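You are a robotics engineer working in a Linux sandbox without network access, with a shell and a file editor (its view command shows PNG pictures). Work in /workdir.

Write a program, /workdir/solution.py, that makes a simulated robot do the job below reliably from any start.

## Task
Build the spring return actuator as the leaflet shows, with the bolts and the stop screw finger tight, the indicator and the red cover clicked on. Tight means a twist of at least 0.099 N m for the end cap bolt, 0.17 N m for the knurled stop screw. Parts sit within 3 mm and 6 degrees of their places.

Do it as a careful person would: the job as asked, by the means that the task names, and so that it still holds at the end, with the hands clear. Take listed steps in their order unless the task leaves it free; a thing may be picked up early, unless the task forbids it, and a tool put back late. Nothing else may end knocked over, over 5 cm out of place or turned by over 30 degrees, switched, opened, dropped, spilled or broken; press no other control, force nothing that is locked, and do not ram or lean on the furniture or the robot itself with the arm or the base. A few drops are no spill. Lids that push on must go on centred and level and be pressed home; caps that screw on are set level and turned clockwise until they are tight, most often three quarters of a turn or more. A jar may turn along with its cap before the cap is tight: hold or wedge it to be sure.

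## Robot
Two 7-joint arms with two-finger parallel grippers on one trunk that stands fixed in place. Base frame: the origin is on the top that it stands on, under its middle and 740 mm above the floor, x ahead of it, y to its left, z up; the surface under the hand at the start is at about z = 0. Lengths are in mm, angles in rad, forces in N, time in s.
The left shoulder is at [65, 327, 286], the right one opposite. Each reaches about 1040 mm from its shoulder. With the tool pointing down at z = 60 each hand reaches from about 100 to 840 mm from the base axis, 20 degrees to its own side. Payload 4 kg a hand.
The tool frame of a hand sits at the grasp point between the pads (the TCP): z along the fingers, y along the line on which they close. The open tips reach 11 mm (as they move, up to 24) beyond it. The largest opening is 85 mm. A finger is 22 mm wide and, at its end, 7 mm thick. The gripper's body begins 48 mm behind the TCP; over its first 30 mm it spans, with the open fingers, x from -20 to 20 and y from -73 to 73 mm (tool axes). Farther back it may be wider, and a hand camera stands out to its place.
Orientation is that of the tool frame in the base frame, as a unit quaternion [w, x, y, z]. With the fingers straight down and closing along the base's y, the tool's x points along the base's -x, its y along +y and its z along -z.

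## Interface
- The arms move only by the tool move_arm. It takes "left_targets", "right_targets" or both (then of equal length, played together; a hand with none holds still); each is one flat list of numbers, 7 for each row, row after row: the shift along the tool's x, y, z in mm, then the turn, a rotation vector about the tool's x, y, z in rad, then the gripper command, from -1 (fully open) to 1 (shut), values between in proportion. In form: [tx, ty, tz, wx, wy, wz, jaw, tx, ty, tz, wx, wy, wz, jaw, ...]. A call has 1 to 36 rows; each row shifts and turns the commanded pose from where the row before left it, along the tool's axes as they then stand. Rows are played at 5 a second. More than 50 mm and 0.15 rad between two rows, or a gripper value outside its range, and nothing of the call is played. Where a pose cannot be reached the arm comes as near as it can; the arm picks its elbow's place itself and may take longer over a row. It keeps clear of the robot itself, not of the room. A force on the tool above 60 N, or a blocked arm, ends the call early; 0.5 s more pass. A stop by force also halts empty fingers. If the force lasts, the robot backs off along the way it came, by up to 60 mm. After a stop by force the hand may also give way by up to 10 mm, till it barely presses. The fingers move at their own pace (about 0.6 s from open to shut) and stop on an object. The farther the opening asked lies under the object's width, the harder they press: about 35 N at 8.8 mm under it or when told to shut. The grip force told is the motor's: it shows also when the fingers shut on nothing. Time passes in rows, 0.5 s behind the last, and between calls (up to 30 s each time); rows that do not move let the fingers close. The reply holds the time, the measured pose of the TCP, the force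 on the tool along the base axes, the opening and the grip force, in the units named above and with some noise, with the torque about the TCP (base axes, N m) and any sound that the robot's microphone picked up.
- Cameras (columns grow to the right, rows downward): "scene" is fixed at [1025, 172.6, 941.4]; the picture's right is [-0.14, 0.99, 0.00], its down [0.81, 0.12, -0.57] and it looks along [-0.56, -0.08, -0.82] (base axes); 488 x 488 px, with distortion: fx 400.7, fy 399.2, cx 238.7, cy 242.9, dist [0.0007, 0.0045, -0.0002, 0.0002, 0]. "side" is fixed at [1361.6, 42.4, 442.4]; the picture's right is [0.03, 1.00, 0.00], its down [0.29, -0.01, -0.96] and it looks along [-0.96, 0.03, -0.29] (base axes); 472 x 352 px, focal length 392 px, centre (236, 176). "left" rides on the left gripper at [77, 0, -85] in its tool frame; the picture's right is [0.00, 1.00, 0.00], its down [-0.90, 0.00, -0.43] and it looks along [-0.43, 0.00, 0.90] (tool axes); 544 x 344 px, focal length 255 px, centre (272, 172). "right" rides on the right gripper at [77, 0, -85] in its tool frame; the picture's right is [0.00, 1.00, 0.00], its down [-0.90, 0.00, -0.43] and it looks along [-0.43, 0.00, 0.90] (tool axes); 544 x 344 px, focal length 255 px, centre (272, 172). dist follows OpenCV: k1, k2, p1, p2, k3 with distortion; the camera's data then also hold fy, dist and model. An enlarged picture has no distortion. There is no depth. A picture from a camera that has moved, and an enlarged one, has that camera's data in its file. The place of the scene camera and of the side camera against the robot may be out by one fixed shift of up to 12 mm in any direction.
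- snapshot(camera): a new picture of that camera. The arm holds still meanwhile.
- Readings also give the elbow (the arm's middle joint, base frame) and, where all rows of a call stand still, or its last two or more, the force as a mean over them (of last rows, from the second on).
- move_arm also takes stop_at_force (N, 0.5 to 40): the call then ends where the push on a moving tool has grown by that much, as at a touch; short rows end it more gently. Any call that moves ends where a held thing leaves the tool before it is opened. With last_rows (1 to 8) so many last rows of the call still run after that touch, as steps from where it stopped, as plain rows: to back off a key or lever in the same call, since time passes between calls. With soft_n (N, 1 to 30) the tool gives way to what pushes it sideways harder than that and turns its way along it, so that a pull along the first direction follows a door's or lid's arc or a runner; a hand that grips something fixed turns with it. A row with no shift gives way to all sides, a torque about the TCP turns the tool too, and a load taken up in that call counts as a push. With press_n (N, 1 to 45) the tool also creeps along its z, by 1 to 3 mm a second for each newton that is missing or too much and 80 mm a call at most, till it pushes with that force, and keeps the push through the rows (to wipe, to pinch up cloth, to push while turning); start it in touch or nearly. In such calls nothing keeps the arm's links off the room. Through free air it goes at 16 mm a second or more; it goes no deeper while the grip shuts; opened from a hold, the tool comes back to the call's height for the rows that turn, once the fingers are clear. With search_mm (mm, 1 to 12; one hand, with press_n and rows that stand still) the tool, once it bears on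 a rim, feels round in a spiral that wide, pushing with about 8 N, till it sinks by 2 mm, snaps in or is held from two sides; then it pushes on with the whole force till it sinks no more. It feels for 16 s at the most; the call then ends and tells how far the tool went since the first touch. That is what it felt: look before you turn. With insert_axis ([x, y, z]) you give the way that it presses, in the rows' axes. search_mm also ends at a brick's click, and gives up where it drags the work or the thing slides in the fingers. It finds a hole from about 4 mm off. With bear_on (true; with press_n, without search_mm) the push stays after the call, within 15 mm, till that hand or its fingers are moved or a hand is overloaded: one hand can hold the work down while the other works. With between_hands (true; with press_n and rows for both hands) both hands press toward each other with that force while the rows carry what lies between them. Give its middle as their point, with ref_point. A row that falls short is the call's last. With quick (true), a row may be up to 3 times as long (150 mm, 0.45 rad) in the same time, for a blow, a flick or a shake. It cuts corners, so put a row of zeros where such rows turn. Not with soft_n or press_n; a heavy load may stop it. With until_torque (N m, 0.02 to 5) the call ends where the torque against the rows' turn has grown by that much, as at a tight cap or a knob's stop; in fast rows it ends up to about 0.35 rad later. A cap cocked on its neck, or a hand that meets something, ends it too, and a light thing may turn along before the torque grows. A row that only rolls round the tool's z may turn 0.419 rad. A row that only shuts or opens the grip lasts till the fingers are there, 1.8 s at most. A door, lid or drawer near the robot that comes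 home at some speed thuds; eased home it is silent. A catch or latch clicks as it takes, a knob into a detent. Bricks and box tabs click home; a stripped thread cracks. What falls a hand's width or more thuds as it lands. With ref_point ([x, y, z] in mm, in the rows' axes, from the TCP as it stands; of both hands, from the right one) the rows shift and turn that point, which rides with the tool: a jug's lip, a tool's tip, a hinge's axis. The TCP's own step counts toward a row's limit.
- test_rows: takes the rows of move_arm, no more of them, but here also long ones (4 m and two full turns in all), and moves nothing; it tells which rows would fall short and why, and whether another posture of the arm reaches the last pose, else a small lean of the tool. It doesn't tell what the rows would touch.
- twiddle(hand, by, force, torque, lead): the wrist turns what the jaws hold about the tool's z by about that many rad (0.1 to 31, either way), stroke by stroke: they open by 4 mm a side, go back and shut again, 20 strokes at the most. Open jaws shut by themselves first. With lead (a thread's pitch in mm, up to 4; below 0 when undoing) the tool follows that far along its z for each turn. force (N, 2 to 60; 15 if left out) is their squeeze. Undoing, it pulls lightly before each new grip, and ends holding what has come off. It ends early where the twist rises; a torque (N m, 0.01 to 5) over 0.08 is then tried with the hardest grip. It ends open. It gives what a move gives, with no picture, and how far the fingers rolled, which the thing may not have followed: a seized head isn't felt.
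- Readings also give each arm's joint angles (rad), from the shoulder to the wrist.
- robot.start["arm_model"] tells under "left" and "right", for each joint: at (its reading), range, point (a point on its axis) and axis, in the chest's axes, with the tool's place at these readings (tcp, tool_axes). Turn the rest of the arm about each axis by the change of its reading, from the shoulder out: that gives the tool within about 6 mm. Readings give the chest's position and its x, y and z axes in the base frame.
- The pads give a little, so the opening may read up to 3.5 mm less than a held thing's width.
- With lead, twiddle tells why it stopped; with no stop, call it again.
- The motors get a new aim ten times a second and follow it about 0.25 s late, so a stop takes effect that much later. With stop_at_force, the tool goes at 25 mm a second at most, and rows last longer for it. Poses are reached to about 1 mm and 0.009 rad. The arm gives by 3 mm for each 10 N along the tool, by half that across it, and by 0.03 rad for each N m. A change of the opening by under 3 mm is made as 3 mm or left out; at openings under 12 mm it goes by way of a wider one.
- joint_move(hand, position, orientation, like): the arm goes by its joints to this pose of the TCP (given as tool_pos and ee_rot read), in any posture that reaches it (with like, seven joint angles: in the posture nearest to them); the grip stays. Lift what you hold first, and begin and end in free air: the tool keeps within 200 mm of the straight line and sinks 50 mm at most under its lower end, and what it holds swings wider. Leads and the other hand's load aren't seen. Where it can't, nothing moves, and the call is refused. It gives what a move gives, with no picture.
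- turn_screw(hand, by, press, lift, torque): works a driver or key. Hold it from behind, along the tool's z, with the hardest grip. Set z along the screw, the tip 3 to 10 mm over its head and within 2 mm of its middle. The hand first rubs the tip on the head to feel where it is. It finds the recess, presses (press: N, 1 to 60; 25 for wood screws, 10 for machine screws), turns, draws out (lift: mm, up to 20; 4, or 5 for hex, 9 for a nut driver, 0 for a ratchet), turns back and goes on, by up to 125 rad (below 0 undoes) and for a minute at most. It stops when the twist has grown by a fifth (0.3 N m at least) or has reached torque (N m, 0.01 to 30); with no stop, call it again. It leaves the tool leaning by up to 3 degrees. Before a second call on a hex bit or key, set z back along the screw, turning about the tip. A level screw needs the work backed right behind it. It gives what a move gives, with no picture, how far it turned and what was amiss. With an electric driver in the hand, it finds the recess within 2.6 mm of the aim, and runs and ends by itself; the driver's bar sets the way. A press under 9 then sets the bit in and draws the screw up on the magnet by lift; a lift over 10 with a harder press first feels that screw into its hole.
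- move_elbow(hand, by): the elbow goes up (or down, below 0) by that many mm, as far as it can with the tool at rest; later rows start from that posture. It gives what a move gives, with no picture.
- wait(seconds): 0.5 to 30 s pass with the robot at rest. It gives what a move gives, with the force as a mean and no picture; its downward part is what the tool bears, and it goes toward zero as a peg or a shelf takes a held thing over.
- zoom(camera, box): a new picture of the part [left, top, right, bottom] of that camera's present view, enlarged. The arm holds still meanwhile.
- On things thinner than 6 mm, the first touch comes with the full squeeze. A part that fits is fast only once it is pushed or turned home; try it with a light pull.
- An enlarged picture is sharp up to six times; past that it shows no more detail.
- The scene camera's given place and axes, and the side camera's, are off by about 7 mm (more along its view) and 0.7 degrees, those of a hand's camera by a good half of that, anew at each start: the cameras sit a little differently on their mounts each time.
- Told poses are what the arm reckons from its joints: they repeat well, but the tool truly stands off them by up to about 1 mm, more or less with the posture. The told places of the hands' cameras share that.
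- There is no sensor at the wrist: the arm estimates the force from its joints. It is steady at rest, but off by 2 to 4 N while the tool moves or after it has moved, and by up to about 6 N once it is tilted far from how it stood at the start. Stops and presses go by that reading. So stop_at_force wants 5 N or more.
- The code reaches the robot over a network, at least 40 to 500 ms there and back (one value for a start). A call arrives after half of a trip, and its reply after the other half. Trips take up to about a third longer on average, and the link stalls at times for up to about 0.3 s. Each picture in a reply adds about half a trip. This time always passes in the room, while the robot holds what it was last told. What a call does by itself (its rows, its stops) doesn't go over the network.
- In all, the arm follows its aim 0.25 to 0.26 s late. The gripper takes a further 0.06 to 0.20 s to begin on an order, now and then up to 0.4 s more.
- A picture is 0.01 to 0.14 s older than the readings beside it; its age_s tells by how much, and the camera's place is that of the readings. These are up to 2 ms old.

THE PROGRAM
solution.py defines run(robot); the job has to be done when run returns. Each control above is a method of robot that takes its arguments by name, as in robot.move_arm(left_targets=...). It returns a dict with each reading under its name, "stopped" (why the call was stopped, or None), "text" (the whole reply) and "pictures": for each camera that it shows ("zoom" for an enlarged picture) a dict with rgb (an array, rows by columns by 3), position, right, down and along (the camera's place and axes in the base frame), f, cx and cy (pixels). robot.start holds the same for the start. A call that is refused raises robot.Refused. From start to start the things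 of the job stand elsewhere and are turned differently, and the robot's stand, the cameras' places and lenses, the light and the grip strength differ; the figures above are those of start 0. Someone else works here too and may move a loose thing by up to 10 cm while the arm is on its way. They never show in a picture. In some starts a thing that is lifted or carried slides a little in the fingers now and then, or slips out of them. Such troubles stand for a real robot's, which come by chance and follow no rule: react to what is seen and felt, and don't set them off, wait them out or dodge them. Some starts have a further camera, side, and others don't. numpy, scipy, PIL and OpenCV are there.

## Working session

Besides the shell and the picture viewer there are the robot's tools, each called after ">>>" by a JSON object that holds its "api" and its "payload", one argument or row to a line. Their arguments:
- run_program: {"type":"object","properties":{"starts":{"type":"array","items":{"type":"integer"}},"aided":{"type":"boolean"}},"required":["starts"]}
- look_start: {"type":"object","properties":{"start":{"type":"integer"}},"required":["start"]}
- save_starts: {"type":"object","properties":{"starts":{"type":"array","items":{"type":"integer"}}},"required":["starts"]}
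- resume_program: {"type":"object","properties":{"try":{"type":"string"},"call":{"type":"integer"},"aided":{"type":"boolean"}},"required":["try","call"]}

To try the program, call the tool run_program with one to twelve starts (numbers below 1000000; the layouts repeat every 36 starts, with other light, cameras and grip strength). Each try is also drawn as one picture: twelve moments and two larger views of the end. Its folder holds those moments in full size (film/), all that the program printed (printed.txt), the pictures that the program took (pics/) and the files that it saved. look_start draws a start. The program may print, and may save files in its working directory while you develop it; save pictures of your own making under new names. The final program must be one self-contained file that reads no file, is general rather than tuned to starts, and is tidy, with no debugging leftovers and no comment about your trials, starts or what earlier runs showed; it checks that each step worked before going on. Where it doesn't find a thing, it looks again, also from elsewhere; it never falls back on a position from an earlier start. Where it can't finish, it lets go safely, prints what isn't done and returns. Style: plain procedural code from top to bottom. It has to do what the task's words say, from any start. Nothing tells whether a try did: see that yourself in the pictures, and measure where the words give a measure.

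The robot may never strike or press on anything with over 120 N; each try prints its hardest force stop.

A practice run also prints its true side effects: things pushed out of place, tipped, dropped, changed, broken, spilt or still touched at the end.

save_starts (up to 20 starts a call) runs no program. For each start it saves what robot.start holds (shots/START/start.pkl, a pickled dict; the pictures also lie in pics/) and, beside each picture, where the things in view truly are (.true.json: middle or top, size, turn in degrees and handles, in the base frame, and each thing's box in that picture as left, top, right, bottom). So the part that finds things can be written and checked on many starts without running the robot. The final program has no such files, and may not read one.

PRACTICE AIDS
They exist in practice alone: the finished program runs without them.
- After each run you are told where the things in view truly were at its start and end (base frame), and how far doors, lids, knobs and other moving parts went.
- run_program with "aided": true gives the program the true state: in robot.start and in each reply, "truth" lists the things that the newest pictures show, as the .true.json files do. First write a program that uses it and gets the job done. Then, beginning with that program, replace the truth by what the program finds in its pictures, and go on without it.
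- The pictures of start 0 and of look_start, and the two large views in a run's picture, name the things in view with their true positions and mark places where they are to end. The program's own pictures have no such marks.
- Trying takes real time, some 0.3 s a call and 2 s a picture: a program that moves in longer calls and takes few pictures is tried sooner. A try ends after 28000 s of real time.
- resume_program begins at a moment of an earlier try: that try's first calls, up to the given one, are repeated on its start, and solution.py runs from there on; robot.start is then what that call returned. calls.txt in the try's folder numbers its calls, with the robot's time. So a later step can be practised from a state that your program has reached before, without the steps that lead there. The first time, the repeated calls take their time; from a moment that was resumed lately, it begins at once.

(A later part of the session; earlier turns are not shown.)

```bash
cd /workdir && wc -l src/*.py && cat src/10_base.py src/20_shapes.py
```

```text
  204 src/10_base.py
  198 src/20_shapes.py
  226 src/30_vision.py
  164 src/40_motion.py
  191 src/50_find.py
  983 total
import functools
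import itertools

import cv2
import numpy as np
from scipy import ndimage
from scipy.optimize import least_squares
from scipy.spatial.transform import Rotation

# ---------------------------------------------------------------- geometry

EX, EY, EZ = np.eye(3)
S = {}  # what the program knows: newest readings, calibration, places of things


class Trouble(Exception):
    """A step that could not be done."""


def vec(*values):
    return np.array(values, float)


def unit(v):
    return np.asarray(v, float) / np.linalg.norm(v)


def turn(rotvec):
    return cv2.Rodrigues(np.asarray(rotvec, float))[0]


def rotvec(R):
    return Rotation.from_matrix(R).as_rotvec()


def about(axis, degrees):
    return turn(axis * np.radians(degrees))


def heading(degrees):
    return about(EZ, degrees) @ EX


def azimuth(v):
    return np.degrees(np.arctan2(v[1], v[0]))


def angle_between(a, b):
    return np.degrees(np.arccos(np.clip(unit(a) @ unit(b), -1, 1)))


def wrap(angle, period=360.0):
    return (angle + period / 2) % period - period / 2


def frame(z, x):
    """Axes with the given z, and x as near the given one as can be."""
    z = unit(z)
    x = unit(x - z * (x @ z))
    return np.column_stack([x, np.cross(z, x), z])


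def compose(a, b):
    return a[0] + a[1] @ b[0], a[1] @ b[1]


def inverse(a):
    return -a[1].T @ a[0], a[1].T


def moved(pose, shift):
    return pose[0] + shift, pose[1]


def tool_down(az, lean=0.0):
    """Fingers down, the camera's side towards az; a lean points the fingers away from that side."""
    return frame(-EZ, heading(az)) @ about(EY, -lean)


# ---------------------------------------------------------------- the arms

SHOULDER = {"left": vec(60, 330, 285.6), "right": vec(60, -330, 285.6)}
JOINT_SIGNS = {"left": vec(-1, 1, 1, 1, 1, 1, 1), "right": vec(1, 1, -1, 1, -1, 1, -1)}
JOINT_LIMITS = vec(3.054, 2.199, 3.054, 2.53, 3.054, 2.042, 3.054)
UPPER_ARM, FOREARM, HAND_LENGTH = 420.8, 314.4, 309.5
CAMERA_PLACE, CAMERA_AXIS = vec(77, 0, -84), unit([-0.431, 0, 0.902])


def arm_points(hand, joints):
    """Elbow, wrist and tool pose at these joint angles."""
    R, reached = np.eye(3), [SHOULDER[hand]]
    for k, angle in enumerate(JOINT_SIGNS[hand] * joints):
        R = R @ turn((EY if k % 2 else EZ) * angle)
        if k % 2:
            reached.append(reached[-1] + R[:, 2] * (UPPER_ARM, FOREARM, HAND_LENGTH)[k // 2])
    return reached[1], reached[2], (reached[3], R @ about(EZ, 180))


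def postures(hand, pose, swivels=(0, -15, 15, -30, 30, -45, 45, -60, 60)):
    """Elbow-up postures that reach a pose, as (cost, joint angles), best first."""
    span = pose[0] - pose[1][:, 2] * HAND_LENGTH - SHOULDER[hand]
    d = np.linalg.norm(span)
    if not 270 < d < UPPER_ARM + FOREARM - 8:
        return []
    along = (UPPER_ARM ** 2 - FOREARM ** 2 + d * d) / (2 * d)
    out = np.sqrt(UPPER_ARM ** 2 - along ** 2)
    up = frame(span, EZ)[:, 0]
    found = []
    for swivel in swivels:
        upper = span / d * along + about(span / d, swivel) @ up * out
        lean = np.arccos(upper[2] / UPPER_ARM)
        first = np.arctan2(upper[1], upper[0])
        if upper[:2] @ span[:2] < 0:
            first, lean = wrap(first + np.pi, 2 * np.pi), -lean
        R = turn(EZ * first) @ turn(EY * lean)
        fore = R.T @ (span - upper)
        third, fourth = np.arctan2(fore[1], fore[0]), np.arccos(fore[2] / FOREARM)
        W = (R @ turn(EZ * third) @ turn(EY * fourth)).T @ pose[1] @ about(EZ, 180)
        for flip in (1, -1):
            joints = JOINT_SIGNS[hand] * vec(
                first, lean, third, fourth, np.arctan2(flip * W[1, 2], flip * W[0, 2]),
                flip * np.arccos(np.clip(W[2, 2], -1, 1)), np.arctan2(flip * W[2, 1], -flip * W[2, 0]))
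            room = JOINT_LIMITS - np.abs(joints)
            if room.min() > 0.06:
                cost = (swivel / 40) ** 2 + np.sum(np.maximum(0, 0.4 - room) ** 2) * 20
                cost += 0.3 * joints[4] ** 2 + 8 * max(0, 0.45 - abs(joints[5])) + 8 * max(0, 0.55 - fourth)
                found.append((cost, joints))
    return sorted(found, key=lambda entry: entry[0])


def reach_cost(hand, pose):
    found = postures(hand, pose)
    return found[0][0] if found else np.inf


def call(name, **arguments):
    reply = getattr(S["robot"], name)(**arguments)
    S["now"].update({key: value for key, value in reply.items() if key != "pictures"})
    return reply


def tool(hand):
    w, x, y, z = S["now"][hand + "_ee_rot"]
    return vec(*S["now"][hand + "_tool_pos"]), Rotation.from_quat([x, y, z, w]).as_matrix()


def opening(hand):
    return S["now"][hand + "_width"]


def force(hand):
    return vec(*S["now"][hand + "_ft_force"])


def joint_angles(hand):
    return vec(*S["now"][hand + "_joint angles"])


def tip_reach(width):
    """How far the finger tips stand beyond the TCP at an opening."""
    return np.sqrt(57.5 ** 2 - (width / 2 - 5.5) ** 2) - 33.0


def rows_between(start, end, step=45.0, twist=0.14):
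    spin = rotvec(start[1].T @ end[1])
    n = int(max(1, np.ceil(np.linalg.norm(end[0] - start[0]) / step), np.ceil(np.linalg.norm(spin) / twist)))
    return [[*((start[1] @ turn(spin * k / n)).T @ (end[0] - start[0]) / n), *(spin / n)] for k in range(n)]


def play(hand, rows, **options):
    """Plays rows, and keeps track of the commanded pose."""
    for first in range(0, len(rows), 36):
        some = rows[first:first + 36]
        flat = [float(value) for row in some for value in (*row, S["jaw"][hand])]
        reply = call("move_arm", **{hand + "_targets": flat}, **options)
        for row in some:
            S["aim"][hand] = compose(S["aim"][hand], (vec(*row[:3]), turn(row[3:])))
        if reply["stopped"] or "press_n" in options or "soft_n" in options:
            S["aim"][hand] = tool(hand)
        if reply["stopped"]:
            break
    return reply


def line(hand, *poses, step=45.0, **options):
    """Moves the tool in straight lines through the poses."""
    rows, here = [], S["aim"][hand]
    for pose in poses:
        rows += rows_between(here, pose, step)
        here = pose
    return play(hand, rows, **options)


def set_jaws(hand, width):
    """Drives the fingers to an opening; at 0 they grip with their whole force."""
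    S["jaw"][hand] = float(np.clip(1 - 2 * width / 85, -1, 1))
    return play(hand, [[0] * 6])


def by_joints(hand, pose, joints):
    x, y, z, w = Rotation.from_matrix(pose[1]).as_quat().tolist()
    reply = call("joint_move", hand=hand, position=pose[0].tolist(), orientation=[w, x, y, z], like=joints.tolist())
    S["aim"][hand] = tool(hand) if reply["stopped"] else pose
    return reply

# ---------------------------------------------------------------- shapes

def shape(steps=(), holes=(), boxes=(), rings=(), lines=(), solids=(), tube=None, core=(), halo=(), bevel=1.2,
          spacing=1.5):
    """A thing's solids and edges, in its own frame.

    Steps are cylinders (z0, z1, r) on the z axis, holes (x, y, z, r, +1 or -1 as they open up or down), boxes
    (low corner, high corner, corner radius), rings (z, r), and a tube is (r, thickness). Solids are further boxes
    that show no edges. Core points lie inside the thing's coloured bulk, halo points where its colour has ended.
    """
    circles, lines = [(0, 0, z, r) for z, r in rings], list(lines)
    for z0, z1, r in steps:
        for z, inward in ((z0, 1), (z1, -1)):
            wider = max((other[2] for other in steps if z in other[:2] and other[2] != r), default=0)
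            if wider > r + 1:
                circles.append((0, 0, z, r))
            else:
                circles += [(0, 0, z + inward * bevel, r), (0, 0, z, r - bevel)]
    for x, y, z, r, facing in holes:
        circles += [(x, y, z, r + bevel * 0.85), (x, y, z - facing * bevel * 0.85, r)]
    for (x0, y0, z0), (x1, y1, z1), corner in boxes:
        for z in (z0, z1) if z1 - z0 > 12 else (z1,):
            lines += [((x0 + corner, y, z), (x1 - corner, y, z)) for y in (y0, y1)]
            lines += [((x, y0 + corner, z), (x, y1 - corner, z)) for x in (x0, x1)]
        if corner == 0:
            lines += [((x, y, z0), (x, y, z1)) for x in (x0, x1) for y in (y0, y1)]
    points, tangents = [np.zeros((0, 3))], [np.zeros((0, 3))]
    for x, y, z, r in circles:
        a = np.linspace(0, 2 * np.pi, max(20, int(2 * np.pi * r / spacing)), endpoint=False)
        points.append(np.column_stack([x + r * np.cos(a), y + r * np.sin(a), np.full_like(a, z)]))
        tangents.append(np.column_stack([-np.sin(a), np.cos(a), 0 * a]))
    for a, b in lines:
        a, b = vec(*a), vec(*b)
        n = max(2, int(np.linalg.norm(b - a) / spacing))
        points.append(a + np.outer((np.arange(n) + 0.5) / n, b - a))
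        tangents.append(np.tile(unit(b - a), (n, 1)))
    form = {"points": np.concatenate(points), "tangents": np.concatenate(tangents), "steps": list(steps),
            "holes": list(holes), "boxes": [(vec(*box[0]), vec(*box[1])) for box in (*boxes, *solids)],
            "tube": tube, "core": vec(*core), "halo": vec(*halo).reshape(-1, 3), "bevel": bevel, "spacing": spacing}
    form["skin"] = np.concatenate([form["points"], circle(tube[0], 90) if tube else np.zeros((0, 3))])
    form["hulls"] = [np.concatenate([circle(r, 16, z0), circle(r, 16, z1)]) for z0, z1, r in steps]
    form["hulls"] += [np.array(list(itertools.product(*zip(lo, hi)))) for lo, hi in form["boxes"]]
    form["corners"] = np.concatenate(form["hulls"] or [form["skin"] - tube[1] / 2 * EZ])
    form["size"] = np.linalg.norm(form["corners"], axis=1).max() + 3
    return form


def circle(r, n, z=0.0, first=0.0):
    return np.array([r * heading(first + 360 * k / n) + z * EZ for k in range(n)])


def box_distance(over):
    """Distance from a box, given by how much a point overshoots it along each axis."""
    return np.linalg.norm(np.maximum(over, 0), axis=-1) + np.minimum(over.max(-1), 0)


def distance(form, pose, X):
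    """How far points lie from the solids of a thing (below 0 inside them)."""
    P = (X - pose[0]) @ pose[1]
    out = np.hypot(P[..., 0], P[..., 1])
    gaps = [box_distance(np.stack([out - r, np.abs(P[..., 2] - (z0 + z1) / 2) - (z1 - z0) / 2], -1))
            for z0, z1, r in form["steps"]]
    gaps += [box_distance(np.abs(P - (lo + hi) / 2) - (hi - lo) / 2) for lo, hi in form["boxes"]]
    if form["tube"]:
        gaps.append(np.hypot(out - form["tube"][0], P[..., 2]) - form["tube"][1] / 2)
    return np.min(gaps, axis=0)


def hidden(form, pose, X, eye):
    """Which of the points X the solids of a thing hide from the eye."""
    slack = 0.2 + 0.5 * form["bevel"]
    P = (X - pose[0]) @ pose[1]
    D = (eye - pose[0]) @ pose[1] - P
    D[np.abs(D) < 1e-9] = 1e-9
    hit = np.zeros(len(X), bool)
    a, b, c = (D[:, :2] ** 2).sum(1), (P[:, :2] * D[:, :2]).sum(1), (P[:, :2] ** 2).sum(1)
    for z0, z1, r in form["steps"]:
        low, high = (z0 + 0.1 - P[:, 2]) / D[:, 2], (z1 - 0.1 - P[:, 2]) / D[:, 2]
        square = b * b - a * (c - (r - 0.1) ** 2)
        root = np.sqrt(np.maximum(square, 0))
        enter = np.maximum((-b - root) / a, np.minimum(low, high))
        leave = np.minimum((-b + root) / a, np.maximum(low, high))
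        hit |= (square > 0) & ((np.minimum(leave, 1) - np.maximum(enter, 0)) * np.sqrt(a + D[:, 2] ** 2) > 2 * slack)
    for lo, hi in form["boxes"]:
        low, high = (lo + 0.1 - P) / D, (hi - 0.1 - P) / D
        enter, leave = np.minimum(low, high).max(1), np.maximum(low, high).min(1)
        hit |= (np.minimum(leave, 1) - np.maximum(enter, 0)) * np.linalg.norm(D, axis=1) > 2 * slack
    return hit


def slab(length, width, height, corner=5):
    return (-length / 2, -width / 2, 0), (length / 2, width / 2, height), corner


def holder(length, width, height, walls=(), rails=()):
    """A dark plate that parts are laid out on."""
    rim = np.array([(x, y, 0) for x in (-1, -0.5, 0, 0.5, 1) for y in (-1, 0, 1) if 1 in (abs(x), abs(y))])
    inner, outer = (rim * (length / 2 + more, width / 2 + more, 0) + height * EZ for more in (-5, 6))
    return shape(boxes=[slab(length, width, height, 4), *walls], solids=rails, core=[*inner, height * EZ],
                 halo=outer, bevel=0.3, spacing=4.0)


def shaft(*heights):
    return [(0, 0, z) for z in heights]


# Each part's z points back out of the assembly. The body's x points at the upper rack, its -y out of the side hole.
BOLT_PLACES = circle(36 * np.sqrt(2), 4, first=45)
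POCKETS = circle(25, 6)
HEXAGON = circle(7.5, 6, first=30)
BODY_TOP, SHAFT_HEIGHT = 150.0, 100.0
FORMS = {
    "body": shape(boxes=[((-48, -48, 138), (48, 48, 150), 12)], solids=[((-48, -48, 0), (48, 48, 150))],
                  rings=[(154.8, 37.5), (155.1, 39.8)], holes=[(x, y, 150, 4.05, 1) for x, y, _ in BOLT_PLACES],
                  core=[*circle(44, 8, 150), *circle(47, 4, 150, 22), *circle(47, 4, 150, 68), *circle(58, 4, 150, 45)],
                  halo=[*circle(20, 8, 150), *circle(56, 4, 150)], bevel=0.05),
    "foot": shape(solids=[((-82, -67, 0), (82, 67, 10)), ((-72, -11, 0), (72, 11, 50))]
                  + [((x - 8, y - 8, 0), (x + 8, y + 8, 18)) for x in (-72, 72) for y in (-55, 55)]),
    "leaflet": shape(boxes=[((-210, -150, -4), (210, 150, 0), 0)], solids=[((-218, -150, -200), (218, 150, -4))],
                     spacing=6.0, bevel=0.3,
                     core=[(x, y, 0) for x in range(-200, 201, 80) for y in (-140, -50, 50, 140)],
                     halo=[(x, -165, 0) for x in range(-200, 201, 80)]
                     + [(x, y, 0) for x in (-225, 225) for y in (-120, -40, 40, 120)]),
    "tray": holder(224, 140, 6),
    "rack": holder(224, 40, 21),
    "spring plate": holder(132, 90, 10),
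    "seal plate": holder(104, 104, 4, rails=[((x - 3, -48, 0), (x + 3, 48, 15)) for x in (-20, 20)]
                         + [((-48, y - 3, 0), (48, y + 3, 15)) for y in (-20, 20)]),
    "piston holder": holder(84, 92, 6, [((-30, y - 6, 0), (30, y + 6, 60), 0) for y in (-24, 24)]),
    "washer stand": holder(44, 44, 4, [((-4, -17, 0), (4, 17, 14), 0)]),
    "side hole": shape(steps=[(-1, 0, 1)], holes=[(0, 0, 0, 13.3, 1)], bevel=1.0),
    "pinion": shape([(-61, -31, 8.8), (-31, -1, 13), (-1, 18, 12.85), (18, 51, 8.8), (51, 61, 5.7)],
                    core=shaft(-55, -45, -35, 5, 12, 25, 35, 45)),
    "bush": shape([(-11, 0.5, 12.9), (0.5, 11, 16.7)], [(0, 0, 11, 9.1, 1), (0, 0, -11, 9.1, -1)],
                  core=[*circle(13, 6, 6), *circle(11, 6, -5)]),
    "collar": shape([(-4, 4, 14.7)], [(0, 0, 4, 9.1, 1), (0, 0, -4, 9.1, -1)], core=circle(12, 10)),
    "indicator": shape([(-8, 8, 18.7)], [(0, 0, -8, 6, -1)], core=circle(14, 10),
                       lines=[((-17, y, 8.2), (17, y, 8.2)) for y in (-2.75, 2.75)]),
    "piston": shape([(-16, 0, 37.1), (0, 16, 8)], [(x, y, 0, 8.5, 1) for x, y, _ in POCKETS],
                    [((16.6, -12.7, -66), (27, 12.7, -16), 0)], [(-8, 37.1), (-12, 37.1)], bevel=1.0, spacing=2.0,
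                    core=[*circle(30, 6, -2, 30), *circle(14, 3, -2), (0, 0, 12), (22, 0, -35), (22, 0, -55)]),
    "spring": shape([(-19, 19, 7.8)], rings=[(-15.5, 7.8), (15.5, 7.8)], core=[*shaft(-14, -9, -4, 1, 6), *circle(6, 4, -13)],
                    bevel=0.8),
    "seal": shape(tube=(42.6, 4.6), core=circle(42.6, 24), spacing=2.5),
    "end cap": shape([(36, 52, 14.8)], [(0, 0, 52, 11.2, 1), (0, 0, 50.5, 4.8, 1)]
                     + [(x, y, 36, 4.2, 1) for x, y, _ in BOLT_PLACES], [slab(96, 96, 36, 12)],
                     core=[*circle(25, 4, 34), *circle(43, 4, 34), *circle(48, 4, 34, 28), *circle(48, 4, 34, 62)],
                     spacing=2.0),
    "bolt": shape([(-50, 0, 3.6)], solids=[((-6.4, -3.7, 0), (6.4, 3.7, 10)), ((-3, -5.6, 0), (3, 5.6, 10))],
                  lines=[(a + z * EZ, b + z * EZ) for a, b in zip(HEXAGON, np.roll(HEXAGON, 1, 0)) for z in (0, 10)]
                  + [(a, a + 10 * EZ) for a in HEXAGON], core=[*circle(3, 4, 8), (0, 0, 3)], bevel=0.5, spacing=1.2),
    "washer": shape([(-1.5, 1.5, 10.8)], [(0, 0, 1.5, 5.4, 1), (0, 0, -1.5, 5.4, -1)], core=circle(8, 10), bevel=0.3),
    "stop screw": shape([(-29, 0, 4.7), (0, 12.6, 10.8)], core=[*shaft(-24, -16, -8), *circle(6, 5, 6)], bevel=0.8),
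    "cover": shape([(0, 17, 13.9)], core=[*circle(8, 6, 10), (0, 0, 10)], bevel=1.5),
}


# Colours as (red over green, blue over green, tolerance, least and most brightness): logarithms, with the bench's
# own colour taken as BENCH_COLOUR.
BENCH_COLOUR = vec(150, 120, 90)
COLOURS = {"dark": (0.05, -0.04, 0.14, -9, 0.05), "metal": (0.05, -0.06, 0.14, -0.05, 9),
           "white": (0.05, -0.1, 0.16, 0.3, 9), "brass": (0.24, -0.76, 0.2, -9, 9), "yellow": (0.08, -0.93, 0.3, 0.15, 9),
           "copper": (0.48, -0.4, 0.13, -9, 9), "orange": (0.66, -0.26, 0.2, -9, 9), "red": (0.95, -0.07, 0.3, -9, 9),
           "blue": (-0.6, 0.36, 0.25, -0.15, 9)}


def tilted(tilt, spin=0.0):
    """The upward direction, in a thing's own frame, when its axis leans by so much."""
    return about(EZ, spin) @ about(EY, tilt) @ EZ


# For each kind: how many there are, its colour, and the turn about its axis after which it looks the same.
# Then the ways it can rest: which way is up, and how high its lowest point may be.
LOW = (0, 6)
KINDS = {
    "body": (1, "metal", 90, [(EZ, (0,))]),
    "leaflet": (1, "white", 360, [(tilted(58, 90), (-104,))]),
    "end cap": (1, "blue", 90, [(EZ, (0, 12)), (EX, (0,))]),
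    "piston": (1, "metal", 360, [(tilted(45), LOW), (tilted(66, 90), (0,)), (tilted(66, -90), (0,)), (EZ, (7,)),
                                 (tilted(79, 180), (0,))]),
    "tray": (1, "dark", 180, [(EZ, (0,))]),
    "rack": (1, "dark", 180, [(EZ, (0,))]),
    "spring plate": (1, "dark", 180, [(EZ, (0,))]),
    "seal plate": (1, "dark", 90, [(EZ, (0,))]),
    "piston holder": (1, "dark", 180, [(EZ, (0,))]),
    "washer stand": (1, "dark", 180, [(EZ, (0,))]),
    "pinion": (1, "metal", 0, [(EX, LOW)]),
    "indicator": (1, "yellow", 180, [(EY, LOW), (EZ, LOW), (-EZ, LOW)]),
    "bush": (1, "white", 0, [(EX, LOW), (EZ, LOW), (-EZ, LOW)]),
    "collar": (1, "brass", 0, [(EX, LOW), (EZ, LOW)]),
    "seal": (1, "orange", 0, [(EZ, (15, 6, 0))]),
    "cover": (1, "red", 0, [(EZ, LOW)]),
    "spring": (6, "red", 0, [(EZ, LOW), (EX, LOW)]),
    "washer": (1, "copper", 0, [(EZ, (14, 6, 0))]),
    "bolt": (4, "metal", 60, [(EZ, (4,)), (tilted(87), LOW)]),
    "stop screw": (1, "metal", 0, [(EX, LOW), (-EZ, LOW)]),
}
```

```bash
cd /workdir && cat src/30_vision.py src/40_motion.py
```

```text
# ---------------------------------------------------------------- pictures and outlines

def place_camera(pic, error):
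    """Puts a picture's camera where it truly is: its told place, corrected by the calibration."""
    pic["at"], pic["axes"] = compose(pic["told"], (error[:3], turn(error[3:])))


def picture(raw, error=np.zeros(6), fingers=()):
    U, _, Vt = np.linalg.svd(np.column_stack([raw["right"], raw["down"], raw["along"]]))
    pic = {"rgb": raw["rgb"].astype(np.float32), "told": (vec(*raw["position"]), U @ Vt), "f": raw["f"],
           "centre": vec(raw["cx"], raw["cy"]) - 0.5, "fingers": list(fingers), "slopes": {}}
    place_camera(pic, error)
    return pic


def project(pic, X):
    Y = (X - pic["at"]) @ pic["axes"]
    return Y[..., :2] / np.maximum(Y[..., 2:], 1.0) * pic["f"] + pic["centre"]


def rays(pic, uv):
    xy = (np.asarray(uv, float) - pic["centre"]) / pic["f"]
    return np.concatenate([xy, np.ones_like(xy[..., :1])], -1) @ pic["axes"].T


def on_level(pic, uv, z):
    d = rays(pic, uv)
    return pic["at"] + d * (z - pic["at"][2]) / d[..., 2:]


def inside(pic, uv, margin=0):
    height, width = pic["rgb"].shape[:2]
    return (uv.min(-1) >= margin) & (uv[..., 0] <= width - 1 - margin) & (uv[..., 1] <= height - 1 - margin)


def sample(image, uv):
    uv = np.asarray(uv, np.float32)
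    flat = uv.reshape(-1, 2)
    padded = np.concatenate([flat, np.zeros((-len(flat) % 256, 2), np.float32)]).reshape(-1, 256, 2)
    values = cv2.remap(image, padded, None, cv2.INTER_LINEAR, borderMode=cv2.BORDER_REPLICATE)
    return values.reshape(-1, *image.shape[2:])[:len(flat)].reshape(uv.shape[:-1] + image.shape[2:])


def slopes(pic, blur):
    """The colour structure tensor (xx, xy, yy) of a picture, evened out between dark and bright."""
    blur = round(float(blur) * 2) / 2
    if blur not in pic["slopes"]:
        smooth = cv2.GaussianBlur(np.sqrt(pic["rgb"] + 12) * 22, (0, 0), max(blur, 0.7))
        gx, gy = (cv2.Sobel(smooth, cv2.CV_32F, dx, 1 - dx) * max(blur, 1.0) / 8 for dx in (1, 0))
        pic["slopes"][blur] = np.dstack([(gx * gx).mean(2), (gx * gy).mean(2), (gy * gy).mean(2)])
    return pic["slopes"][blur]


def outline(form, pose, pic, blockers=()):
    """Points on the edges of a thing that a picture can show, and their directions, in the thing's own frame."""
    eye = (pic["at"] - pose[0]) @ pose[1]
    points, tangents = [form["points"]], [form["tangents"]]
    for z0, z1, r in form["steps"]:
        if z1 - z0 > 2.5 and np.hypot(*eye[:2]) > 2 * r:
            z = np.linspace(z0 + form["bevel"], z1 - form["bevel"], max(2, int((z1 - z0) / form["spacing"])))
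            for side in (-1, 1):
                foot = r * heading(azimuth(eye) + side * np.degrees(np.arccos(r / np.hypot(*eye[:2]))))
                points.append(foot + np.outer(z, EZ))
                tangents.append(np.tile(EZ, (len(z), 1)))
    if form["tube"]:
        middle, along = form["skin"], np.cross(EZ, form["skin"]) / form["tube"][0]
        across = np.cross(along, eye - middle)
        across *= form["tube"][1] / 2 / np.linalg.norm(across, axis=1)[:, None]
        points += [middle + across, middle - across]
        tangents += [along, along]
    points, tangents = np.concatenate(points), np.concatenate(tangents)
    X = points @ pose[1].T + pose[0]
    seen = inside(pic, project(pic, X), 3) & ~hidden(form, pose, X, pic["at"])
    for other, other_pose in [*pic["fingers"], *blockers]:
        seen &= ~hidden(other, other_pose, X, pic["at"])
    return points[seen], tangents[seen]


def traced(pic, pose, points, tangents):
    """Where outline points fall in a picture, the normals there, and the pixels to a millimetre."""
    X = points @ pose[1].T + pose[0]
    uv = project(pic, X)
    along = project(pic, X + 0.1 * tangents @ pose[1].T) - uv
    normal = along[:, ::-1] * (1, -1) / (np.linalg.norm(along, axis=1)[:, None] + 1e-9)
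    return uv, normal, pic["f"] / np.maximum((X - pic["at"]) @ pic["axes"][:, 2], 1.0)


def across_edge(tensor, normal):
    nx, ny = normal[..., 0], normal[..., 1]
    return tensor[..., 0] * nx * nx + 2 * tensor[..., 1] * nx * ny + tensor[..., 2] * ny * ny


def agreement(pic, uv, normal, blur):
    """From -1 to 1: how well the picture's edges run as the outline does."""
    tensor = sample(slopes(pic, blur), uv)
    total = tensor[..., 0] + tensor[..., 2]
    return (2 * across_edge(tensor, normal) - total) / (total + 16.0)


def nearest_edges(pic, uv, normal, reach):
    """How far along each normal the likeliest edge lies (pixels), and a weight for it."""
    steps = np.linspace(-1, 1, 21) * (reach + 1)
    tensor = sample(slopes(pic, max(1.0, min(reach / 5, 2.5))), uv[:, None] + steps[:, None] * normal[:, None])
    across = across_edge(tensor, normal[:, None])
    strength = np.sqrt(np.maximum(across, 0))
    left, mid, right = strength[:, :-2], strength[:, 1:-1], strength[:, 2:]
    aligned = (across > 0.8 * (tensor[..., 0] + tensor[..., 2]))[:, 1:-1]
    worth = np.where((mid >= left) & (mid > right) & aligned, mid ** 2 / (mid ** 2 + 12.0), 0)
    best = np.argmax(worth * mid ** 0.25 * np.exp(-0.8 * (steps[1:-1] / reach) ** 2), axis=1)
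    at = np.arange(len(uv)), best
    fine = 0.5 * (left[at] - right[at]) / np.minimum(left[at] - 2 * mid[at] + right[at], -1e-6)
    return steps[1:-1][best] + np.clip(fine, -0.5, 0.5) * (steps[1] - steps[0]), worth[at]


def freedom(shifts=(), turns=()):
    """The ways a pose may be off: shifts (mm) and turns (degrees), each as long as its likely error."""
    return np.array([[*s, 0, 0, 0] for s in shifts] + [[0, 0, 0, *np.radians(t)] for t in turns], float)


def nudged(pose, twist, centre):
    R = turn(twist[3:])
    return centre + R @ (pose[0] - centre) + twist[:3], R @ pose[1]


def fit_together(members, pics, free, reach=2.0, blockers=(), centre=None):
    """Draws a rigid group of (form, pose) onto the edges in the pictures.

    Gives the first one's pose, and the share of the outline in sight that lies on an edge.
    """
    x, share, centre = np.zeros(len(free)), 0.0, members[0][1][0] if centre is None else centre
    for rounds, span in enumerate(np.geomspace(max(reach, 0.4), 0.3, 7)):
        if rounds in (0, 3):
            now = [(form, nudged(pose, x @ free, centre)) for form, pose in members]
            outlines = [[outline(form, pose, pic, [*blockers, *now[:k], *now[k + 1:]])
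                         for k, (form, pose) in enumerate(now)] for pic in pics]
        A, b, weights, fits = [], [], [], []
        for pic, seen in zip(pics, outlines):
            X = np.concatenate([points @ pose[1].T + pose[0] - centre for (points, _), (_, pose) in zip(seen, members)])
            along = np.concatenate([tangents @ pose[1].T for (_, tangents), (_, pose) in zip(seen, members)])
            if len(X) < 8:
                continue
            group, tried = (nudged((centre, np.eye(3)), x @ free, centre),
                            [nudged((centre, np.eye(3)), x @ free + way * 1e-3, centre) for way in free])
            uv, normal, scale = traced(pic, group, X, along)
            pixels = max(span * np.median(scale), 1.5)
            offset, weight = nearest_edges(pic, uv, normal, pixels)
            A.append(np.column_stack([((project(pic, X @ R.T + p) - uv) * normal).sum(1) * 1e3
                                      for p, R in tried]) / pixels)
            b.append(offset / pixels)
            weights.append(weight)
            fits.append(np.clip(2 * weight, 0, 1) * (np.abs(offset) < 0.75 * pixels))
        if not A:
            return members[0][1], 0.0
        A, b, weights = np.concatenate(A), np.concatenate(b), np.concatenate(weights)
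        share, step = float(np.concatenate(fits).mean()), np.zeros(len(free))
        for _ in range(5):
            w = weights / (1 + ((b - A @ step) / 0.4) ** 2) ** 2
            step = np.linalg.solve((A.T * w) @ A + np.eye(len(free)), (A.T * w) @ b - x)
        x += step
    return nudged(members[0][1], x @ free, centre), share


def fit(form, pose, pics, free, reach=2.0, blockers=(), centre=None):
    return fit_together([(form, pose)], pics, free, reach, blockers, centre)


def scan(form, poses, pics, ways, reach, blockers=(), points_used=150):
    """Tries each pose at a grid of shifts along two ways; gives (score, pose) for each, best first."""
    step = max(0.8, reach / 8)
    side = np.arange(-np.ceil(reach / step), np.ceil(reach / step) + 1) * step
    shifts = (side[:, None, None] * ways[0] + side[None, :, None] * ways[1]).reshape(-1, 3)
    found = []
    for pose in poses:
        total, count = np.zeros(len(shifts)), 0
        for pic in pics:
            points, tangents = outline(form, pose, pic, blockers)
            if len(points) < 8:
                continue
            keep = np.unique(np.linspace(0, len(points) - 1, points_used).astype(int))
            _, normal, scale = traced(pic, pose, points[keep], tangents[keep])
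            uv = project(pic, points[keep] @ pose[1].T + pose[0] + shifts[:, None])
            score = agreement(pic, uv, normal, np.clip(0.45 * step * np.median(scale), 1, 5)) * inside(pic, uv)
            total, count = total + score.mean(1) * len(points), count + len(points)
        found.append((total.max() / max(count, 1), moved(pose, shifts[total.argmax()])))
    return sorted(found, key=lambda entry: -entry[0])


def likeness(rgb, colour):
    """From 0 to 1: how much pixels look like one of the COLOURS."""
    a, b, tolerance, least, most = COLOURS[colour]
    logs = np.log(rgb * S["gain"].astype(np.float32) + 8)
    off = ((np.clip(logs[..., ::2] - logs[..., 1:2], -1, 1) - np.float32([a, b])) ** 2).sum(-1)
    bright = np.log(np.exp(logs).mean(-1) / 128)
    return np.exp(-0.5 * (off / tolerance ** 2) ** 2) * np.clip(0.5 + 4 * np.minimum(bright - least, most - bright), 0, 1)


def silhouette(pic, solids):
    """Where the solids, each a (form, pose), fall in a picture."""
    mask = np.zeros(pic["rgb"].shape[:2], np.uint8)
    for form, pose in solids:
        for corners in form["hulls"]:
            X = corners @ pose[1].T + pose[0]
            X = X[(X - pic["at"]) @ pic["axes"][:, 2] > 15]
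            if len(X) > 2:
                cv2.fillConvexPoly(mask, cv2.convexHull(np.clip(project(pic, X), -8000, 8000).astype(np.int32)), 1)
    return cv2.dilate(mask, np.ones((3, 3), np.uint8)).astype(np.float32)


def shoot(hand, box):
    """An enlarged picture of a part of a hand camera's view."""
    raw = call("zoom", camera=hand, box=[float(edge) for edge in box])["pictures"]["zoom"]
    pic = picture(raw, S["camera_error"][hand], [(hand_form(round(opening(hand))), tool(hand))])
    pic["hand"] = hand
    return pic


def look(hand, point, radius):
    """A picture of what lies within a radius of a point, as large as it can be had."""
    view, pose = S["view"][hand], compose(tool(hand), S["view"][hand]["mount"])
    pose = compose(pose, (S["camera_error"][hand][:3], turn(S["camera_error"][hand][3:])))
    x, y, depth = (point - pose[0]) @ pose[1]
    size, scale = view["size"], view["f"] / max(depth, 40)
    half = size / 2 * np.clip(2 * radius * scale / size[1], 1 / 5, 1)
    centre = np.clip(size / 2 + vec(x, y) * scale, half, size - half)
    return shoot(hand, [*(centre - half), *(centre + half)])


# ---------------------------------------------------------------- getting about

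FAR = 40.0  # gaps wider than this are not told apart
POSTS = [(shape([(0, 110, 52), (110, 900, 22)]), (np.zeros(3), np.eye(3)))] + [
    (shape([(0, 340, 52)]), (place * (1, 1, 0), np.eye(3))) for place in SHOULDER.values()]
REST = {"left": (vec(400, 500, 400), tool_down(300)), "right": (vec(330, -520, 380), tool_down(330))}


@functools.lru_cache(None)
def hand_form(width):
    """Boxes round the fingers and their links at an opening, in the tool frame; the pads come first."""
    tip, inner, outer = tip_reach(width), width / 2, 63 + 0.11 * width
    knuckle = inner + 31
    rows = [(11, inner, inner + 6.5, tip - 6, tip), (11, inner, inner + 13, tip - 40, tip - 6),
            (15, inner, 0.75 * knuckle + 0.25 * outer, tip - 62, tip - 40),
            (20, 0, 0.35 * knuckle + 0.65 * outer, tip - 80, tip - 62), (20, 0, outer, -105, tip - 80)]
    return shape(solids=[((-x, min(side * y0, side * y1), z0), (x, max(side * y0, side * y1), z1))
                         for x, y0, y1, z0, z1 in rows for side in (-1, 1)])


@functools.lru_cache(None)
def hand_balls(width):
    """Middles and radii of balls that cover the hand, its camera and the wrist."""
    fittings = [(vec(64, -14, -124), vec(100, 14, -86)), (vec(-53, -18, -124), vec(-30, 18, -86)),
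                (vec(30, -48, -168), vec(78, 48, -140))]
    balls = [(0, 0, -z, 42) for z in range(135, 320, 30)]
    for k, (lo, hi) in enumerate(hand_form(width)["boxes"] + fittings):
        spacing, radius = ((5.5, 0), (7.5, 0), (16, 3))[min(k // 2, 2)]
        grid = np.stack(np.meshgrid(*[np.linspace(a, b, int(np.ceil((b - a) / spacing)) + 1)
                                      for a, b in zip(lo, hi)]), -1).reshape(-1, 3)
        balls += [(*p, radius) for p in grid[((grid == lo) | (grid == hi)).any(1)]]
    return np.array(balls, float)


def form_of(thing):
    return thing.get("form") or FORMS[thing["kind"]]


def others(*left_out):
    """The shapes and poses of all known things but these."""
    return [(form_of(thing), thing["pose"]) for thing in S["things"] if all(thing is not out for out in left_out)]


def gaps(X, radii, obstacles):
    """For each set of balls, its gap to the bench and to each obstacle."""
    found = [np.minimum((X[..., 2] - S["bench"] - radii).min(-1), FAR)]
    for form, pose in obstacles + POSTS:
        near = ((X - pose[0]) ** 2).sum(-1) < (form["size"] + radii + FAR) ** 2
        gap = np.full(X.shape[:-1], FAR)
        if near.any():
            gap[near] = distance(form, pose, X[near]) - np.broadcast_to(radii, near.shape)[near]
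        found.append(gap.min(-1))
    return np.stack(found, -1)


def hand_gaps(poses, width, obstacles, load=None):
    """The gaps of the hand at each pose, with the thing that it holds (form, pose in the tool frame)."""
    balls = hand_balls(round(width))
    if load:
        skin = load[0]["skin"][::max(1, len(load[0]["skin"]) // 80)] @ load[1][1].T + load[1][0]
        balls = np.concatenate([balls, np.column_stack([skin, np.full(len(skin), 2.0)])])
    return gaps(np.array([balls[:, :3] @ R.T + p for p, R in poses]), balls[:, 3], obstacles)


def forearm_gap(hand, postures_tried):
    X = np.array([np.linspace(*arm_points(hand, joints)[:2], 9) for joints in postures_tried])
    return gaps(X, np.full(9, 50.0), others()).min()


def held_load(hand):
    held = S["held"][hand]
    return held and (FORMS[held["kind"]], held["in_hand"])


def between(start, end, share):
    return start[0] + (end[0] - start[0]) * share, start[1] @ turn(rotvec(start[1].T @ end[1]) * share)


def nearest_posture(hand, pose, joints):
    found = postures(hand, pose)
    return min(found, key=lambda entry: entry[0] + 3 * np.sum((entry[1] - joints) ** 2))[1] if found else None


def joint_route(hand, start, end):
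    """The postures to pass on a move by the joints, or None where it would come too near anything."""
    way = np.linspace(start, end, 25)
    poses = [arm_points(hand, joints)[2] for joints in way]
    wanted = np.minimum(8 + 4 * np.minimum(np.arange(25), np.arange(25)[::-1]), 24)
    if (hand_gaps(poses, opening(hand), others(), held_load(hand)).min(1) < wanted).any():
        return None
    if forearm_gap(hand, way[::2]) < 5:
        return None
    places = np.array([pose[0] for pose in poses])
    for stride in (24, 12, 8, 6):
        legs = [places[k:k + stride + 1] for k in range(0, 24, stride)]
        if all(np.linalg.norm(leg - np.linspace(leg[0], leg[-1], len(leg)), axis=1).max() < 140
               and leg[:, 2].min() > min(leg[0, 2], leg[-1, 2]) - 30 for leg in legs):
            return list(way[stride::stride])
    return None


def checked(reply):
    """Raises where a move through free air was cut short."""
    if reply["stopped"]:
        raise Trouble(f"a move was cut short ({reply['stopped']})")
    return reply


def travel(hand, goal, joints=None):
    """Takes the tool to a pose in free air, as low over the bench as is safe."""
    other = "right" if hand == "left" else "left"
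    if goal is not REST[hand] and np.linalg.norm(S["aim"][other][0] - REST[other][0]) > 30:
        travel(other, REST[other])
    start, now = S["aim"][hand], joint_angles(hand)
    found = postures(hand, goal)
    if not found:
        raise Trouble("a pose is out of reach")
    joints = found[0][1] if joints is None else nearest_posture(hand, goal, joints)
    straight = [between(start, goal, k / 10) for k in range(1, 11)]
    if np.abs(joints - now).max() < 0.7:
        if hand_gaps(straight, opening(hand), others(), held_load(hand))[:-2].min() > 12:
            return checked(line(hand, goal))
    rises = (0, 30, 60, 100, 150, 210, 280, 350)
    for first, last in sorted(((a, b) for a in rises for b in rises), key=lambda pair: 1.2 * pair[0] + pair[1]):
        up, down = moved(start, EZ * first), moved(goal, EZ * last)
        ends = nearest_posture(hand, up, now) if first else now, nearest_posture(hand, down, joints)
        if ends[0] is None or ends[1] is None or np.abs(ends[1] - joints).max() > 1.5:
            continue
        route = joint_route(hand, *ends)
        if route is None:
            continue
        if first:
            checked(line(hand, up))
            route = joint_route(hand, joint_angles(hand), ends[1]) or route
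        for passed in route[:-1]:
            checked(by_joints(hand, arm_points(hand, passed)[2], passed))
        reply = checked(by_joints(hand, down, route[-1]))
        return checked(line(hand, goal)) if last else reply
    raise Trouble("no clear way leads to a pose")


def view_pose(point, az, lean, away):
    """The tool pose from which the hand's camera looks at a point from so far away."""
    R = tool_down(az, lean)
    return point - R @ (CAMERA_PLACE + CAMERA_AXIS * away), R


def can_stand(hand, pose, width=85):
    found = postures(hand, pose)
    return (bool(found) and found[0][0] < 6 and hand_gaps([pose], width, others()).min() > 20
            and forearm_gap(hand, [found[0][1]]) > 10)


def begin(robot):
    S.clear()
    S.update(robot=robot, now={key: value for key, value in robot.start.items() if key != "pictures"},
             things=[], bench=0.0, jaw={}, aim={}, held={}, view={}, camera_error={}, calibrated=set())
    for hand in SHOULDER:
        pic = picture(robot.start["pictures"][hand])
        S["jaw"][hand], S["aim"][hand], S["held"][hand], S["camera_error"][hand] = -1.0, tool(hand), None, np.zeros(6)
        S["view"][hand] = {"mount": compose(inverse(tool(hand)), pic["told"]), "f": pic["f"],
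                           "size": vec(*pic["rgb"].shape[1::-1])}
```

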